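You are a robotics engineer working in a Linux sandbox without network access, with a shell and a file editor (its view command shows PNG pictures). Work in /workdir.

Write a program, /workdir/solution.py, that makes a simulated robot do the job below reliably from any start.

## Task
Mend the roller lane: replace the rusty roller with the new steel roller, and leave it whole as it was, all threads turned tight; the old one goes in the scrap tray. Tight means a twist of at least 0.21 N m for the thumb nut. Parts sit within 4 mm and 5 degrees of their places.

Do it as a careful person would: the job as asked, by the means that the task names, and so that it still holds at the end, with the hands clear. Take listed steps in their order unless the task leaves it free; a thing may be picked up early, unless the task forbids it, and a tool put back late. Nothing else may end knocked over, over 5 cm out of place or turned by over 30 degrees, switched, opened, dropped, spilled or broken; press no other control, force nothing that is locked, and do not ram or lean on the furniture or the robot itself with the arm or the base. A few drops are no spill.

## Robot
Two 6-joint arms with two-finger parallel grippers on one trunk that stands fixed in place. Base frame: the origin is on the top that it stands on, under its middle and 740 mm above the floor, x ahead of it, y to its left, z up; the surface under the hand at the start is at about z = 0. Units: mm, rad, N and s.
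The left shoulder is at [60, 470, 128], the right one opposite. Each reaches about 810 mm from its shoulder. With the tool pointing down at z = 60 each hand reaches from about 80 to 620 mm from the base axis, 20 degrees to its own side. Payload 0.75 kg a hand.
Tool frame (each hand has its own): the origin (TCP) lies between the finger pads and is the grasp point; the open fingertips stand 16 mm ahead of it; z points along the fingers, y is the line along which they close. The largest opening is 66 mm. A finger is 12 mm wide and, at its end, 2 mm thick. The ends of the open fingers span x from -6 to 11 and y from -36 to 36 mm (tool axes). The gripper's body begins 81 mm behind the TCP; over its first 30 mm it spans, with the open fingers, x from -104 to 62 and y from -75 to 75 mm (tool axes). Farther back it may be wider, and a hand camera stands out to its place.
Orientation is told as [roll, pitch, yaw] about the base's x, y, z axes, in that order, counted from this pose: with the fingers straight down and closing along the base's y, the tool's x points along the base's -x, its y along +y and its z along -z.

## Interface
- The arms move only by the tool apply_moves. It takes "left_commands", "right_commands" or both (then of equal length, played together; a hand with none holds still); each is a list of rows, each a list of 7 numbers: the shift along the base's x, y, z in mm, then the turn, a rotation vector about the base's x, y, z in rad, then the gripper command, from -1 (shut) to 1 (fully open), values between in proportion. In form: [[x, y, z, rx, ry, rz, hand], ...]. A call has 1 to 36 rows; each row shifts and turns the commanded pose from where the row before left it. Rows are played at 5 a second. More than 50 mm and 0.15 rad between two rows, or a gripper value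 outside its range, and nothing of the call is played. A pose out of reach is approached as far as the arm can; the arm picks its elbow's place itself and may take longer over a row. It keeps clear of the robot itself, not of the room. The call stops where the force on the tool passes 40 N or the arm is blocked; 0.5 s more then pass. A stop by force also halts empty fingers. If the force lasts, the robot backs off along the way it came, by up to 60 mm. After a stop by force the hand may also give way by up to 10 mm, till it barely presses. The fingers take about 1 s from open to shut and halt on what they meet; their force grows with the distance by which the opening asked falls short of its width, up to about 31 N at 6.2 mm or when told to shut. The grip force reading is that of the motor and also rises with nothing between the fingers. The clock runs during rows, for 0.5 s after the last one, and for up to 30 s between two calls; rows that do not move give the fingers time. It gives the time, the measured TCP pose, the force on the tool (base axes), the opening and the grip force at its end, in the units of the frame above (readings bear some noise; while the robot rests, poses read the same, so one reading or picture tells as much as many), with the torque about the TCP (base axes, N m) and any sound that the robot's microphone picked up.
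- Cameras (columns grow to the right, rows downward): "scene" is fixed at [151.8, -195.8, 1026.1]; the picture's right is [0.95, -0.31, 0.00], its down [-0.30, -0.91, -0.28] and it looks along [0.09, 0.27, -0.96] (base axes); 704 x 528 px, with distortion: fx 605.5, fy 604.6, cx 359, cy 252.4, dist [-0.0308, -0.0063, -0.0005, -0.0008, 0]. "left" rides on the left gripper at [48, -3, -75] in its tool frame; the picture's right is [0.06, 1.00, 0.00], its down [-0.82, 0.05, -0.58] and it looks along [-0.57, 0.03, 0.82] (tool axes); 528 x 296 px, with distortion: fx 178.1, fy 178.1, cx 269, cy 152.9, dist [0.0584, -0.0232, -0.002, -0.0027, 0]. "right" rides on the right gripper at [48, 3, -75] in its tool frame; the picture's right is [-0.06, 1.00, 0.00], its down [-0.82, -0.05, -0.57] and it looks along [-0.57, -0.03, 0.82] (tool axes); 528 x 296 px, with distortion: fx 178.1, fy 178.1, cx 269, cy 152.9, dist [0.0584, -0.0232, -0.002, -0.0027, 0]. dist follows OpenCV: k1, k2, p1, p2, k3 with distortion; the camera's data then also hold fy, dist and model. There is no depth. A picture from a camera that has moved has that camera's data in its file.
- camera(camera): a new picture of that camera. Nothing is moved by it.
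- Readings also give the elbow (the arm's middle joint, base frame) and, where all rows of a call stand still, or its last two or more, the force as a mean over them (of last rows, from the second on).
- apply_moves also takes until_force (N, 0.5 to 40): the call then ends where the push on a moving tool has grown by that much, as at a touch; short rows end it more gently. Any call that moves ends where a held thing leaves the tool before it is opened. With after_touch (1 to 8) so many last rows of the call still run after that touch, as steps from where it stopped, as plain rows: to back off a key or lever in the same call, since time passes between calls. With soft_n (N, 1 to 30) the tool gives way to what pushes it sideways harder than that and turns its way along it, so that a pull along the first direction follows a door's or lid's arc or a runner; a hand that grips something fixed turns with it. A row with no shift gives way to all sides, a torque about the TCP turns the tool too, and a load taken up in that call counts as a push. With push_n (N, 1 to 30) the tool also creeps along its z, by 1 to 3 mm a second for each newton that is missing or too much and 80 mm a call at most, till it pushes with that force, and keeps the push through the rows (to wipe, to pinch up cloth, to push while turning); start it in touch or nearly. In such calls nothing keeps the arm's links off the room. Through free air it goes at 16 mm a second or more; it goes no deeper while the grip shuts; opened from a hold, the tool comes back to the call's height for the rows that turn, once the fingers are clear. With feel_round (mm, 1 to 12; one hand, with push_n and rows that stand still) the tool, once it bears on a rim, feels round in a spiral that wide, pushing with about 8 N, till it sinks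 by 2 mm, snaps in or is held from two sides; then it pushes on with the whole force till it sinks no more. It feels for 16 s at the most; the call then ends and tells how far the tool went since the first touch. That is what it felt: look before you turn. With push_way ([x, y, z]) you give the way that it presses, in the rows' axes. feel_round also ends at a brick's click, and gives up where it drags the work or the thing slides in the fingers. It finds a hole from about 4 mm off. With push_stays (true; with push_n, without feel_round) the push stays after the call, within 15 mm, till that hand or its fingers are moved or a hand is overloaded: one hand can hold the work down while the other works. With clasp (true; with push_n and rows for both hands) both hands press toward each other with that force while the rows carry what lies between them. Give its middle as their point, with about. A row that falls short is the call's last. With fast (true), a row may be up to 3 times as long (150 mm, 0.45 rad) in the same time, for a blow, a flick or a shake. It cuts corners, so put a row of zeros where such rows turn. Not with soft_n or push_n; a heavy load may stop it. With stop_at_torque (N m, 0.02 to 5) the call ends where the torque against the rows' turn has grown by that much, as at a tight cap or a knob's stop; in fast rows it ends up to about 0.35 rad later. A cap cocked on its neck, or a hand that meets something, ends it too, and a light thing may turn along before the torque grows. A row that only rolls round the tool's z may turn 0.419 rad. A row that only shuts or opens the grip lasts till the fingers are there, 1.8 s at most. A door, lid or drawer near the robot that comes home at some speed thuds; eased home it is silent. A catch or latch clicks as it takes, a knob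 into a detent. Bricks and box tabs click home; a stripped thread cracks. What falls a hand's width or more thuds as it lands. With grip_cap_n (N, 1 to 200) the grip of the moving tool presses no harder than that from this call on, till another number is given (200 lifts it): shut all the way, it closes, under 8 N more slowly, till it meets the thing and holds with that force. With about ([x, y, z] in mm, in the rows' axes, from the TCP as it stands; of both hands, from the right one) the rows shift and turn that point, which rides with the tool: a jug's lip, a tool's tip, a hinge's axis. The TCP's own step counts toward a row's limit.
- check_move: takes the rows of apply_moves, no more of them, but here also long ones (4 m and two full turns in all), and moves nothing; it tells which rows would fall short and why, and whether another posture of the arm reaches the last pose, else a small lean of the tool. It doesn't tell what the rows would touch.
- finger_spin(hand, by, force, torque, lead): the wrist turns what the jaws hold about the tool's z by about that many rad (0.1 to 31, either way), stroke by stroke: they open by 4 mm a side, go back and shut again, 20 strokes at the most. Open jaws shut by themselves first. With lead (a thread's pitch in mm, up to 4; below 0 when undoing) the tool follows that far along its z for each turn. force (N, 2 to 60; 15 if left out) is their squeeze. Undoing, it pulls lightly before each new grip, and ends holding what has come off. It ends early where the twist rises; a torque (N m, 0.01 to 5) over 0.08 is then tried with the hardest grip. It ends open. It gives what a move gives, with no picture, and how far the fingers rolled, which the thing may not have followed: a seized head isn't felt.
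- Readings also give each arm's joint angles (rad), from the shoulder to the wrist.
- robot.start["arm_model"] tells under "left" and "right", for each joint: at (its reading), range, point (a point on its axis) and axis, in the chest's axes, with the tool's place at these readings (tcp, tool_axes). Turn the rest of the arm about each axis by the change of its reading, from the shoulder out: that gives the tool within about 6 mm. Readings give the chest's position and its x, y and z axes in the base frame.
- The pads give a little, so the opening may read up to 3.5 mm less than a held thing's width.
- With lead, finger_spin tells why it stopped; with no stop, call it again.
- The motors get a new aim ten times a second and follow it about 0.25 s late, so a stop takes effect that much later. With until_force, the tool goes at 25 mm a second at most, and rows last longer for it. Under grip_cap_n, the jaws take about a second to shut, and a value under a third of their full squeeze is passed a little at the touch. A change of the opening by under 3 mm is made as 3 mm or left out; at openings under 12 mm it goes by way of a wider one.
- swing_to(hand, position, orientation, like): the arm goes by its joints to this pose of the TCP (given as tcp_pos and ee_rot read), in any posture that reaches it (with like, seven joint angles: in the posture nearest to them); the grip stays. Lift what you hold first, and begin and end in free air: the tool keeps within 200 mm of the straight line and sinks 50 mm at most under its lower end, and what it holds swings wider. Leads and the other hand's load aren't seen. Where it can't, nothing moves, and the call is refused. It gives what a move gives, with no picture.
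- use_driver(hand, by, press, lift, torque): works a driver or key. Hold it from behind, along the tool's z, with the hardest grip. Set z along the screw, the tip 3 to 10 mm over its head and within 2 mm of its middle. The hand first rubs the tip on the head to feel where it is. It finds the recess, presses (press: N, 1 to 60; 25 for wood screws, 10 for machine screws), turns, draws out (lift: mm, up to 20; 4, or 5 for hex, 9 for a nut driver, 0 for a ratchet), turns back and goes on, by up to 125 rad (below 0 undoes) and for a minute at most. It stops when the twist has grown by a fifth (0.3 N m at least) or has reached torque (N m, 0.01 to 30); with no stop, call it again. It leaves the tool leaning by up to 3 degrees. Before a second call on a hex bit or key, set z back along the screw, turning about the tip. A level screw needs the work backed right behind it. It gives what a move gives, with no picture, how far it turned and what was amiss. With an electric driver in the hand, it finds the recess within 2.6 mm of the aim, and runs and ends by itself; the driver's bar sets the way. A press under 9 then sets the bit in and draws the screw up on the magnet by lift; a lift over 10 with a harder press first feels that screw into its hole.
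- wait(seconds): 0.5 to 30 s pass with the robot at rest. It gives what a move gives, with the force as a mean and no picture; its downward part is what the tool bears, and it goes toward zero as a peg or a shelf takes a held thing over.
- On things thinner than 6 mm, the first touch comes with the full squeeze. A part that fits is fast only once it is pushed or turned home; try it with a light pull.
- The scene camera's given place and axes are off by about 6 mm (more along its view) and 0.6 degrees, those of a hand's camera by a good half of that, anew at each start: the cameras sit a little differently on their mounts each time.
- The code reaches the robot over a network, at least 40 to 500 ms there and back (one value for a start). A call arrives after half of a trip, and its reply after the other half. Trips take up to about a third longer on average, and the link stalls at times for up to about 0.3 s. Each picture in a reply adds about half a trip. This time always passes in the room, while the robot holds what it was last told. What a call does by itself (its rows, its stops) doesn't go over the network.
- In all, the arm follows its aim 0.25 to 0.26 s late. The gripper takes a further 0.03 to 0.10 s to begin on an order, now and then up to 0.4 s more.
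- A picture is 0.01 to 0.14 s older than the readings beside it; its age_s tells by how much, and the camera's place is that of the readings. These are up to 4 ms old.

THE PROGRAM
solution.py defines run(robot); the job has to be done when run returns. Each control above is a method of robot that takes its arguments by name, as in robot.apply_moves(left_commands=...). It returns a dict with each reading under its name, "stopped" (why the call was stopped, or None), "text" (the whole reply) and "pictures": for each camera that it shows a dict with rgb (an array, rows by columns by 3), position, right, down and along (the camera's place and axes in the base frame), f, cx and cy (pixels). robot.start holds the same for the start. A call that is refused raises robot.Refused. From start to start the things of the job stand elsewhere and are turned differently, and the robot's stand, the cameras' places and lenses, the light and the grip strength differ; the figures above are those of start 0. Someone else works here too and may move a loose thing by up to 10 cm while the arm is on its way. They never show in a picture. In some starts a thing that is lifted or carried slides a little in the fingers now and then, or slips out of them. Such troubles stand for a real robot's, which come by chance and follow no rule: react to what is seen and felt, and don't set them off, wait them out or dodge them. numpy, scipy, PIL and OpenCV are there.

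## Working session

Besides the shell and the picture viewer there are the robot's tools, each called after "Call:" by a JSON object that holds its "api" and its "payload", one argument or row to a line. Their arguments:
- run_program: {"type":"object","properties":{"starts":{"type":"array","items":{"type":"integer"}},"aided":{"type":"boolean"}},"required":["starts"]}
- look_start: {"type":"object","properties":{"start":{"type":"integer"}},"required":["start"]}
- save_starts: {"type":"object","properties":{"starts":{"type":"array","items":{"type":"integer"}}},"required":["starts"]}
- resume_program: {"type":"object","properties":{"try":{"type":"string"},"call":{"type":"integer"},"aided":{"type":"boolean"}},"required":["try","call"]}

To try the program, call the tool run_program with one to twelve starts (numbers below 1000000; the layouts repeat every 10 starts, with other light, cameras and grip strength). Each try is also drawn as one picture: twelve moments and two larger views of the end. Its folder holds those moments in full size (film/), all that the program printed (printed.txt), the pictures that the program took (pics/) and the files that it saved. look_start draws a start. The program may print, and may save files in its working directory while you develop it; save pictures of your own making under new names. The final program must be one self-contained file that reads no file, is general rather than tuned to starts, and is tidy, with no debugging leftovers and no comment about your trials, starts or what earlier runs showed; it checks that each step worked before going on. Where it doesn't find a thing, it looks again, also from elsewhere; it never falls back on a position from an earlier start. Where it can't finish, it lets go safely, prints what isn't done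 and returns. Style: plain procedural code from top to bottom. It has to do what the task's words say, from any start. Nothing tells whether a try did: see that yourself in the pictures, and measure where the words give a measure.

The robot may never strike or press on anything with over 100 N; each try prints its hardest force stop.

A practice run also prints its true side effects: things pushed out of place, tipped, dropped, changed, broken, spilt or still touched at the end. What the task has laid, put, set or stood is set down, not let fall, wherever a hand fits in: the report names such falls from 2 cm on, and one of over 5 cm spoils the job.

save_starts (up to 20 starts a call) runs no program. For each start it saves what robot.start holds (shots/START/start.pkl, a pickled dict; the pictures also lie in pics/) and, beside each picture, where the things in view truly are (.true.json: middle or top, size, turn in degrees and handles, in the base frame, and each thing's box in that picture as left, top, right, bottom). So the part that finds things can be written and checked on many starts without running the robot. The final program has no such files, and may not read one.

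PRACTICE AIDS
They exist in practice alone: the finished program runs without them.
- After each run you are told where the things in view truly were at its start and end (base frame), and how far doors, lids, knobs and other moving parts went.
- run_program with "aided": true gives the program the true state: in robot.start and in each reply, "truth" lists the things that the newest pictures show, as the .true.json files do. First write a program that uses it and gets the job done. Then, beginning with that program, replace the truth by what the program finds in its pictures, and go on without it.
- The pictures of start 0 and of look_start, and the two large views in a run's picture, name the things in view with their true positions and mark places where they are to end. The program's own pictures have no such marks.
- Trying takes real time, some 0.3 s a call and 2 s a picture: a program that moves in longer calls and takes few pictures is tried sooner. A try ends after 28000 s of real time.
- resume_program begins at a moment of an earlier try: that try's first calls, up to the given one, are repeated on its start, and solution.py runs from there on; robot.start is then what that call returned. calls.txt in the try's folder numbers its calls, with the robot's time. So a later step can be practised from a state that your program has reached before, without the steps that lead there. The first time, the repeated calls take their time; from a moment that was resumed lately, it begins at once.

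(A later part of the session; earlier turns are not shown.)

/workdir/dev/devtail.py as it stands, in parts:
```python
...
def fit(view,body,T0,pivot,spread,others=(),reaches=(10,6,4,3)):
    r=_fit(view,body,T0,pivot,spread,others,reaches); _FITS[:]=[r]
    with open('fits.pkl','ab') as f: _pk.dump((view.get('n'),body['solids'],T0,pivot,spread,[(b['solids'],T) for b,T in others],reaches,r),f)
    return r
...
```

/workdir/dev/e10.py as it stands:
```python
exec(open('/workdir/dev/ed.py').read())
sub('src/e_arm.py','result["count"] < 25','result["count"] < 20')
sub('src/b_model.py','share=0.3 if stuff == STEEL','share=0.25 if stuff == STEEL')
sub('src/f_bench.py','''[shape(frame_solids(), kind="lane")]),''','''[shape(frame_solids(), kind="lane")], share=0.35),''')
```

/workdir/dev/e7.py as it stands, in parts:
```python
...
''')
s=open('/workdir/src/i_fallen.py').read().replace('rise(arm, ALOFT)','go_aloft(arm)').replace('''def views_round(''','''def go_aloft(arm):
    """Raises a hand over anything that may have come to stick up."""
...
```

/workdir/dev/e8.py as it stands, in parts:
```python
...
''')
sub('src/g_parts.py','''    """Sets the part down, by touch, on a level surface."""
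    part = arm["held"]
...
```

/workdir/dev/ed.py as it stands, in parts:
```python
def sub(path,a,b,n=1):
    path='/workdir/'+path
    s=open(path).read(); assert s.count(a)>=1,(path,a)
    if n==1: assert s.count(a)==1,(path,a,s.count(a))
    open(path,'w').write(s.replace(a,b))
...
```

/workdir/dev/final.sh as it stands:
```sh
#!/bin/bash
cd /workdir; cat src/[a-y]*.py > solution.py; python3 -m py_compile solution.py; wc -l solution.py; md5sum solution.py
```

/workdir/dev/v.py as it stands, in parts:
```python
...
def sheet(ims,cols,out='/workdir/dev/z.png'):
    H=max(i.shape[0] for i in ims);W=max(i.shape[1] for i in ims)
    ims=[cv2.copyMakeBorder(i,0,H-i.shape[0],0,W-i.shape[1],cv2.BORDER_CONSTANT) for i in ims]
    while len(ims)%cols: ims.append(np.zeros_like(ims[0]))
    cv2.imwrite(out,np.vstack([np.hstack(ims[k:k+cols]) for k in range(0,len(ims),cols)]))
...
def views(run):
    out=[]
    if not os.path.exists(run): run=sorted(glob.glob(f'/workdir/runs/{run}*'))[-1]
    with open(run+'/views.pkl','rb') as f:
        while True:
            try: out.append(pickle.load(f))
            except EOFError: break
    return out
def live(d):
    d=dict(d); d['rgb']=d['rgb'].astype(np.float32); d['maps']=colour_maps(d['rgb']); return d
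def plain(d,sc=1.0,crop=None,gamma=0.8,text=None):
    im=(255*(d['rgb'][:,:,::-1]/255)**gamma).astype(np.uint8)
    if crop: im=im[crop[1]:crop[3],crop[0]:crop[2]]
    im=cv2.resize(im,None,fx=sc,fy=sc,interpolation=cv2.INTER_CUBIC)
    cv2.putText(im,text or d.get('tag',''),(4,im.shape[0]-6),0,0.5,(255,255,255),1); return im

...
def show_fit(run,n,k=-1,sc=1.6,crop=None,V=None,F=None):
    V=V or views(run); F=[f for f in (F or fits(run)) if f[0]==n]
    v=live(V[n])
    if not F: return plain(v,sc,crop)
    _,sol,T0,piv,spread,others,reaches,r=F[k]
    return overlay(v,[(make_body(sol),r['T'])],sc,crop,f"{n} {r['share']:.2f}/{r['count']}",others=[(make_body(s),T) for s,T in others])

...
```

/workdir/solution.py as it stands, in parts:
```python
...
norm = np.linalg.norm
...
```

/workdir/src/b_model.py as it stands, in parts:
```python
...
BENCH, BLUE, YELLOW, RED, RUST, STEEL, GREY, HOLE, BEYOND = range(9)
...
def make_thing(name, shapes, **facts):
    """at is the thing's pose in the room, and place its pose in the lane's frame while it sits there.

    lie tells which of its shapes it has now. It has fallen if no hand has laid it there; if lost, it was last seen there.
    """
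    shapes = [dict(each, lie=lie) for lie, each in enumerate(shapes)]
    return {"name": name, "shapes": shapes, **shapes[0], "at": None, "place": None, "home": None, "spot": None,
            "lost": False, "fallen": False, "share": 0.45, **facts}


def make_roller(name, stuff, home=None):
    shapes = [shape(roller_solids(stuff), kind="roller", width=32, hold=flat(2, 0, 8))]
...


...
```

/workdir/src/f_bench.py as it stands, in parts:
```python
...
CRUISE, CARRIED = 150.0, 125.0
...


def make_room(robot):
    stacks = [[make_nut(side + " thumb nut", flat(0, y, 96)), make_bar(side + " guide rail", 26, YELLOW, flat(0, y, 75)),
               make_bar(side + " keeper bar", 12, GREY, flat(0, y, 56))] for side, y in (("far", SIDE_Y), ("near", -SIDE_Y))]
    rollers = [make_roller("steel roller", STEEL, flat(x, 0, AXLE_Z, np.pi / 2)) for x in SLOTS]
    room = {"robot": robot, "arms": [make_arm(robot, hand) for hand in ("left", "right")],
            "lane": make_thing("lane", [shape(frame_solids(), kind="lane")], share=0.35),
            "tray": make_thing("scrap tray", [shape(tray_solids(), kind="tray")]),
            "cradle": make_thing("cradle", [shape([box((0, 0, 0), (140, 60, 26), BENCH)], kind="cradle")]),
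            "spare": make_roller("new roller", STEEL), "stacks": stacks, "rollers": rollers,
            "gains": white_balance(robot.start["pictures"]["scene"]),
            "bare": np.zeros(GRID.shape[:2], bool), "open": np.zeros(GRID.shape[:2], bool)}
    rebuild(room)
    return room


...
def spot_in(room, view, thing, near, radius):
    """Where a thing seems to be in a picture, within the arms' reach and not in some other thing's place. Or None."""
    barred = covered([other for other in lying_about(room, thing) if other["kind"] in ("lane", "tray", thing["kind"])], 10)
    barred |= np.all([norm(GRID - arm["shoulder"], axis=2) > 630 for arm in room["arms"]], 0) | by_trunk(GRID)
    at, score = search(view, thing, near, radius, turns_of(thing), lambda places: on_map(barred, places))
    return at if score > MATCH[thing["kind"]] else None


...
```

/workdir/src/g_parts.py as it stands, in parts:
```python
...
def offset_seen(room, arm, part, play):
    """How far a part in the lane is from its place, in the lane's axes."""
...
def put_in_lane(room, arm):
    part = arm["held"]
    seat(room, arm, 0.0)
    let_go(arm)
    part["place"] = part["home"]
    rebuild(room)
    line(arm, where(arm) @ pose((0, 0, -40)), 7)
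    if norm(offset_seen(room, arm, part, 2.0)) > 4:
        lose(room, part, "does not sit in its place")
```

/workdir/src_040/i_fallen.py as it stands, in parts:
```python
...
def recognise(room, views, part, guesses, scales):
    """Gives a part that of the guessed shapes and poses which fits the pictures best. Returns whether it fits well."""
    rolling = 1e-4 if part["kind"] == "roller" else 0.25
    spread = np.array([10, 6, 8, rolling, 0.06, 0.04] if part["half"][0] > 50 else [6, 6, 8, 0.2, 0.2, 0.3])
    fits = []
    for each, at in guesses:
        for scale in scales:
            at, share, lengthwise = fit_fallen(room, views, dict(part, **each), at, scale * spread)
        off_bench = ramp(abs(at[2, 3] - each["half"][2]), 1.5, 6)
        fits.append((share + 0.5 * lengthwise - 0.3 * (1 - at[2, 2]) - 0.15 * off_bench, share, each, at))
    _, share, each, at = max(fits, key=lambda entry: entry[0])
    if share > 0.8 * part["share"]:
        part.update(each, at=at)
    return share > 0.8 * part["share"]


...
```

```bash
cd /workdir && sed -n '/hunt new roller/,/CHECKPOINT/p' runs/042_start1042/log.txt | cut -c1-200; cat > dev/t6.py <<'EOF'
exec(open('/workdir/dev/v.py').read())
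ims=[]
V=views('042_start1042')
ims.append(plain(V[11],1.0)); ims.append(show_fit('042_start1042',12,-1,1.8))
v=live(V[11]); ims.append(np.uint8(255*np.dstack([v['maps'][STEEL]]*3)))
ims.append(show_fit('042_start134',71,-1,1.8))
sheet(ims,2)
EOF
python3 dev/t6.py; grep -B6 -A6 SHORT runs/042_start134/log.txt runs/042_start135/log.txt | cut -c1-220 | sed 's/^[^ ]* \+//'
```

```text
  hunt new roller 30.0 [c23]
    v11 search new roller [  2. 148.  30. -82.] 0.41 was [300. 100.  30.   0.] 0.5s
    inspect left new roller 1 [c25]
      v12 search new roller [-42. 288.  30. -88.] 0.29 was [  2. 148.  30. -82.] 0.1s
      v12 locate new roller ok 0.47/39 at [  27.1  152.2  197.3 -171.9] corr [ 0.1 -0.2 -0.1  0.   0.   0.1] thing [-2.3  5.3  0.  -2.3]
     -> True
share_bench [c28]
share_bench [c28]
CHECKPOINT 28 before 0 far thumb nut t 78.4 cpu 12
settle 1 [-1.   0.7 -1.1  0.2  0.2  0.1]
grip 0 F=[0.2, -2.5, 4.5] T=[0.17, -0.09, -0.04] o=31.1 g=33.2
lift left rusty roller [c411]
v68 hold ok 0.96/108 [0.4 0.1 0.7 0.  0.2 0. ]
put_on_bench left [c414]
set_down left [ 160. -140.   16.  -20.] [c414]
SHORT left hand out of reach, approached as far as the arm can: row 3 (row 3: the arm is stretched; short by 5.0 mm and 0.087 rad)
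v69 hold ok 0.89/101 [ 0.4  0.1  0.8 -0.  -0.1  0.1]
lower 40.0(0.8,2.2):1 36.9(0.9,1.8):2 32.1(0.6,2.5):1 30.5(0.6,2.3):3 27.5(1.0,2.1):2 23.7(0.2,2.6):2 21.3(0.2,2.7):1 17.2(0.2,2.7):2 15.3(-0.2,2.5):1 13.8(0.0,2.0):2 11.4(0.1,1.8):4 11.
v70 locate rusty roller ok 0.91/110 at [ 160.1 -126.7   50.7  159.4] corr [-0.3 -0.3  1.1  0.1  0.1 -0.1] thing [ 0.4  0.9  0.  -0.1]
find_again right rusty roller [c438]
inspect right rusty roller [c438]
v71 search rusty roller [ 162.4 -131.6   16.   157.5] 0.29 was [ 160.4 -137.6   16.   159.5] 0.2s
--
v88 locate rusty roller ok 0.85/104 at [152.   70.1  60.9 109.6] corr [-0.1 -0.3 -0.  -0.2 -0.1  0.1] thing [ 0.1  2.4  0.  -0.2]
settle 2 [ 0.2  0.5 -0.7 -0.2 -0.1  0.3]
v89 locate rusty roller ok 0.90/119 at [151.2  75.4  26.6 109.2] corr [-0.5  1.  -1.4 -0.3 -0.2 -0. ] thing [0.2 0.1 0.  0. ]
settle 0 [ 1.  -1.1 -1.2 -0.3  0.2  0.2]
grip 0 F=[-0.3, -2.5, 3.9] T=[0.14, 0.03, -0.08] o=31.0 g=31.4
lift right rusty roller [c507]
SHORT right hand out of reach, approached as far as the arm can: row 18 (row 18: the arm is stretched; short by 6.0 mm and 0.0 rad)
v90 hold ok 0.97/109 [ -0.4  -0.   -3.2  -0.3  -0.  179.9]
find_again right scrap tray [c510]
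inspect right scrap tray [c510]
v91 hold ok 0.96/109 [ -0.1  -0.   -3.   -0.3   0.  179.9]
v91 search scrap tray [ 147.2 -215.1   17.5   15.1] 0.48 was [ 150.2 -215.1   17.5   17.1] 0.1s
v91 locate scrap tray ok 0.85/55 at [ 156.9 -237.9  212.4  106.9] corr [ 2.   1.4 -0.3  0.5  0.2  0.3] thing [-0.4 -0.5  0.  -0.6]
```

View /workdir/dev/z.png

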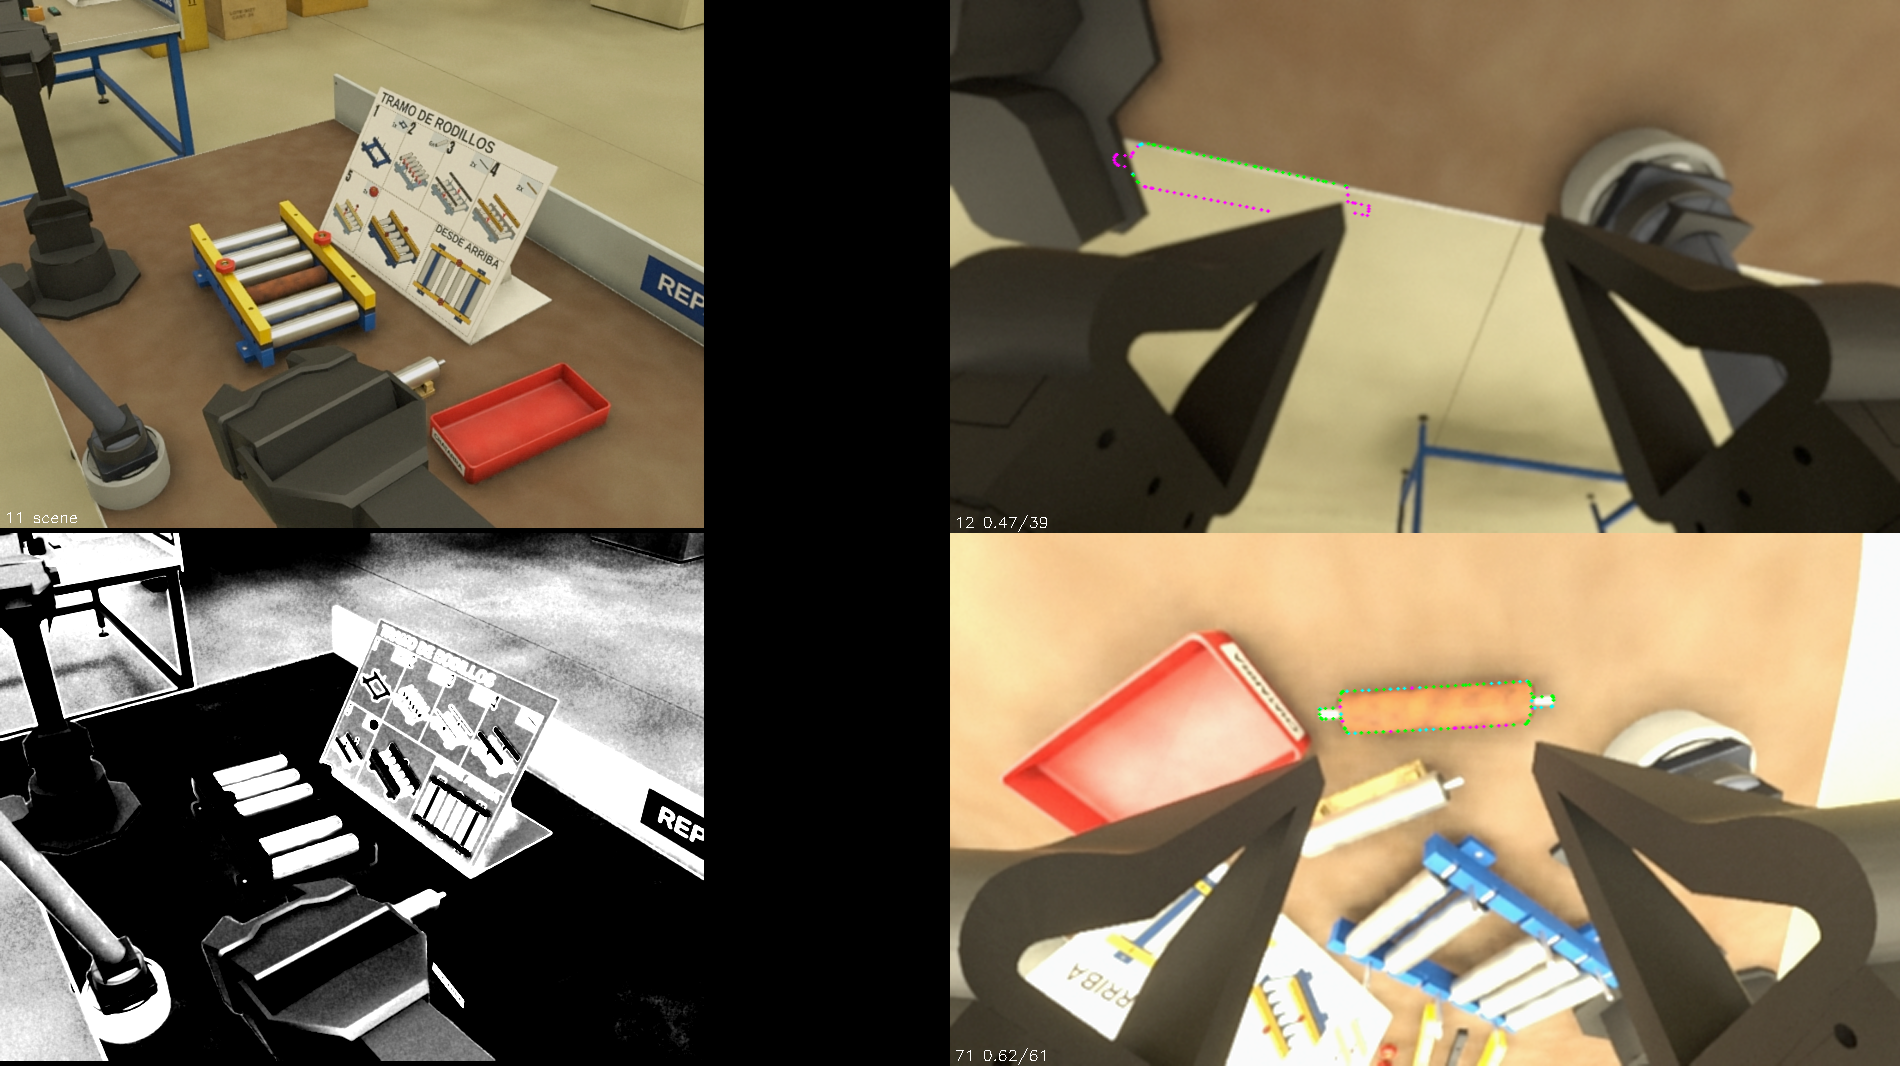

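```bash
cd /workdir && for f in runs/033_*/log.txt runs/034_*/log.txt runs/04*/log.txt; do echo -n "${f:5:13} "; sed -n '/hunt new roller/,/CHECKPOINT/p' $f | grep "search new roller\|locate new roller" | sed 's/.*search new roller \[\([^]]*\)\] \([-0-9.]*\) .*/\2@\1/; s/.*locate new roller \([a-zA-Z]*\) \([0-9./]*\).*/(\2)/' | sed 's/  */ /g; s/@ */@/; s/\. \(-\?[0-9]*\)\..*/,\1/' | tr '\n' ' '; echo; done | awk 'NF>4 || /start1[0-9]*2/'; echo; grep -h -A1 "search new roller" runs/033_*/log.txt runs/034_*/log.txt runs/04*/log.txt | grep -B1 "locate new roller ok" | grep search | sed 's/.*search new roller \[\([^]]*\)\] \([-0-9.]*\) .*/\2/' | sort -n | head -12 | tr '\n' ' '; grep -h "shares" -B1 runs/034_*/log.txt runs/04*/log.txt | grep -A1 "recognise" | grep "shares {0: [0-9.]*}" | awk '{print $3}' | sort -n | tr '\n' ' '
```

```text
033_start112/ 0.74@370,-64 0.86@372,-68 (0.58/57) 
034_start120/ 0.67@348,-74 0.85@352,-76 (0.62/63) 
034_start121/ 0.66@366,-68 0.78@370,-68 (0.52/54) 
034_start122/ 0.48@-4,238 -0.04@102,256 -0.0@-40,98 -0.06@6,98 -0.05@60,352 0.86@350,-84 0.85@366,-92 (0.62/65) 
034_start123/ 0.74@260,-78 0.78@266,-80 (0.59/58) 
034_start124/ 0.69@250,-64 0.85@254,-60 (0.55/57) 
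034_start125/ 0.72@246,-78 0.83@248,-80 (0.52/50) 
034_start126/ 0.63@354,-80 0.82@356,-80 (0.61/63) 
034_start127/ 0.65@354,-72 0.79@358,-72 (0.53/52) 
034_start128/ 0.65@252,-60 0.75@252,-64 (0.45/47) 
034_start129/ 0.7@352,-74 0.83@358,-76 (0.50/51) 
040_start132/ 0.56@364,-72 0.86@364,-94 (0.52/57) 
041_start142/ 0.78@360,-76 0.87@364,-74 (0.55/55) 
042_start1021 0.67@362,-76 0.81@364,-74 (0.56/57) 
042_start1025 0.67@260,-82 0.84@260,-82 (0.48/49) 
042_start1032 0.82@354,-86 0.88@362,-84 (0.64/61) 
042_start1042 0.41@2,148 0.29@-42,288 (0.47/39) 

0.29 0.74 0.75 0.75 0.75 0.76 0.76 0.76 0.77 0.77 0.78 0.78 0.16} 0.38} 0.48} 0.53} 0.57} 0.6} 0.6} 0.6} 0.61} 0.64} 0.64} 0.67} 0.68} 0.68} 0.7} 0.73} 0.74} 0.78} 0.84} 
```

```bash
cd /workdir && cat > dev/e11.py <<'EOF'
exec(open('/workdir/dev/ed.py').read())
sub('src/f_bench.py','''MATCH = {"lane": 0.05, "tray": 0.2, "roller": 0.25, "bar": 0.25, "nut": 0.25}
''','')
sub('src/f_bench.py','score > MATCH[thing["kind"]]','score > thing["match"]')
sub('src/f_bench.py','kind="lane")], share=0.35),','kind="lane")], match=0.05, share=0.35),')
sub('src/b_model.py','''    lie tells which of its shapes it has now. It has fallen if no hand has laid it there; if lost, it was last seen there.
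''','''    lie tells which of its shapes it has now. It has fallen if no hand has laid it there; if lost, it was last seen there.
    To count as seen, it needs this match in a search of a picture, and this share of its edges met in a fit.
''')
sub('src/b_model.py','''"lost": False, "fallen": False, "share": 0.45, **facts}''','''"lost": False, "fallen": False, "match": 0.2, "share": 0.45, **facts}''')
sub('src/b_model.py','''    return make_thing(name, shapes, stuff=stuff, gap=12, home=home, place=home, share=0.25 if stuff == STEEL else 0.4)
''','''    match, share = (0.45, 0.25) if stuff == STEEL else (0.12, 0.4)
    return make_thing(name, shapes, stuff=stuff, gap=12, home=home, place=home, match=match, share=share)
''')
sub('src/i_fallen.py','''    if share > 0.8 * part["share"]:
        part.update(each, at=at)
    return share > 0.8 * part["share"]
''','''    if share < min(part["share"], 0.36):
        return False
    part.update(each, at=at)
    return True
''')
EOF
python3 dev/e11.py; grep -n "MATCH" src/*.py dev/devtail.py; grep -h -B3 -A1 "offset_seen left .* guide rail" runs/042_start1042/log.txt | cut -c1-200; grep -h -A2 "offset_seen left .* guide rail" runs/042_*/log.txt runs/033_*/log.txt | grep -- "->" | tr -d '[]' | awk '{printf "(%s %s %s) ", $2,$3,$4}'
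```

```text
        wiggle left [425.8 205.   85.5  84.9] 0.8 [c700]
        lower 28.0(-0.5,0.6):4 26.5(-0.6,0.6):4 24.3(-0.4,0.5):3 22.4(-0.5,0.4):4 20.2(-0.4,0.4):4 17.1(-0.5,0.6):3 14.2(-0.4,0.5):3 11.5(-0.6,0.6):4 8.5(-0.5,0.5):3 7.2(-0.5,0.4):3 5.6(-0.6,0.4):8 5.
       -> True
    offset_seen left far guide rail 2.0 [c716]
      v123 locate lane ok 0.73/334 at [426.1 206.6 124.1 -95.1] corr [-0.2 -0.  -0.4 -0.   0.  -0. ] thing [0.1 0.  0.  0. ]
--
      work_down left [254.9 220.   84.8  85.3] 0.0 [c782]
        lower 36.5(-0.2,0.8):-2 34.4(0.5,1.2):2 32.6(0.7,1.1):2 30.1(0.3,1.0):3 27.1(0.0,1.6):2 25.8(0.1,0.9):4 23.2(0.3,0.9):3 20.3(0.1,1.2):2 18.1(-0.0,1.3):3 14.9(0.0,0.8):3 12.5(-0.0,0.7):3 9.9(0.
       -> True
    offset_seen left near guide rail 2.0 [c800]
      v137 locate lane ok 0.76/380 at [253.3 222.4 123.8 -94. ] corr [ 0.3 -0.1 -0.2 -0.1  0.1 -0. ] thing [-0.1  0.1  0.  -0. ]
(-1.53 -0.06 1.97) (-1.83 0.11 1.98) (-1.69 -0. 0.75) (-0.34 -0.01 0.79) (-0.56 -0.01 1.42) (-0.45 -0.06 0.8) (-0.44 -0.04 1.19) (-0.47 -0. 0.44) (-0.84 -0.02 0.69) (-0.87 -0.01 0.99) (-1.41 -0.11 3.35) (-1.29 -0.08 2.18) (-1.51 -0.07 1.26) (-0.49 -0.05 0.78) (-0.92 -0.08 1.41) (-1.53 0.01 1.13) (-0.97 -0.04 1.76) (-0.62 -0. 1.01) (-0.43 -0.05 1.19) (-0.91 0. 1.13) (-0.9 -0.02 2.21) (-0.75 0.07 2.) (-1.54 -0.02 1.23) (-0.22 -0.05 0.57) (-0.52 -0.02 0.65) (0.18 -0.03 0.52) (-0.43 -0.07 0.92) (-0.95 0.08 1.37) (-0.32 0.01 0.37) (0.05 -0.01 0.16) (-2.05 -0.08 2.07) (-2.11 -0.05 2.08) (-0.57 -0.03 1.62) (-1.21 -0.04 1.14) (-0.64 -0.04 1.7) (-0.73 -0.04 0.88) (-1.28 -0.02 0.57) (-0.46 -0.01 0.18) (-1.71 -0.01 1.3) (-0.47 -0.05 1.05) 
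```

```bash
cd /workdir && python3 - <<'EOF'
exec(open('/workdir/dev/ed.py').read())
sub('src/g_parts.py','if norm(offset_seen(room, arm, part, 2.0)) > 4:','if norm(offset_seen(room, arm, part, 2.0)) > 5.5:')
EOF
awk 'length>125' src/*.py; python3 -m pyflakes --version 2>/dev/null; dev/final.sh; python3 -m pyflakes solution.py 2>/dev/null; python3 - <<'EOF'
import ast,re
s=open('/workdir/solution.py').read(); t=ast.parse(s)
names=[n.name for n in t.body if isinstance(n,ast.FunctionDef)]
consts=[x.id for n in t.body if isinstance(n,ast.Assign) for tt in n.targets for x in ast.walk(tt) if isinstance(x,ast.Name)]
print('unused:',[n for n in names+consts if len(re.findall(r'\b'+n+r'\b',s))<2], 'dups:',[n for n in set(names) if names.count(n)>1])
print(re.findall(r'open\(|truth|pickle|time\.',s))
EOF
dev/mk.sh dev/empty.py
```

```text
2024 solution.py
b287ce144d6515187b29ce3352d89ea4  solution.py
unused: ['run'] dups: []
[]
```

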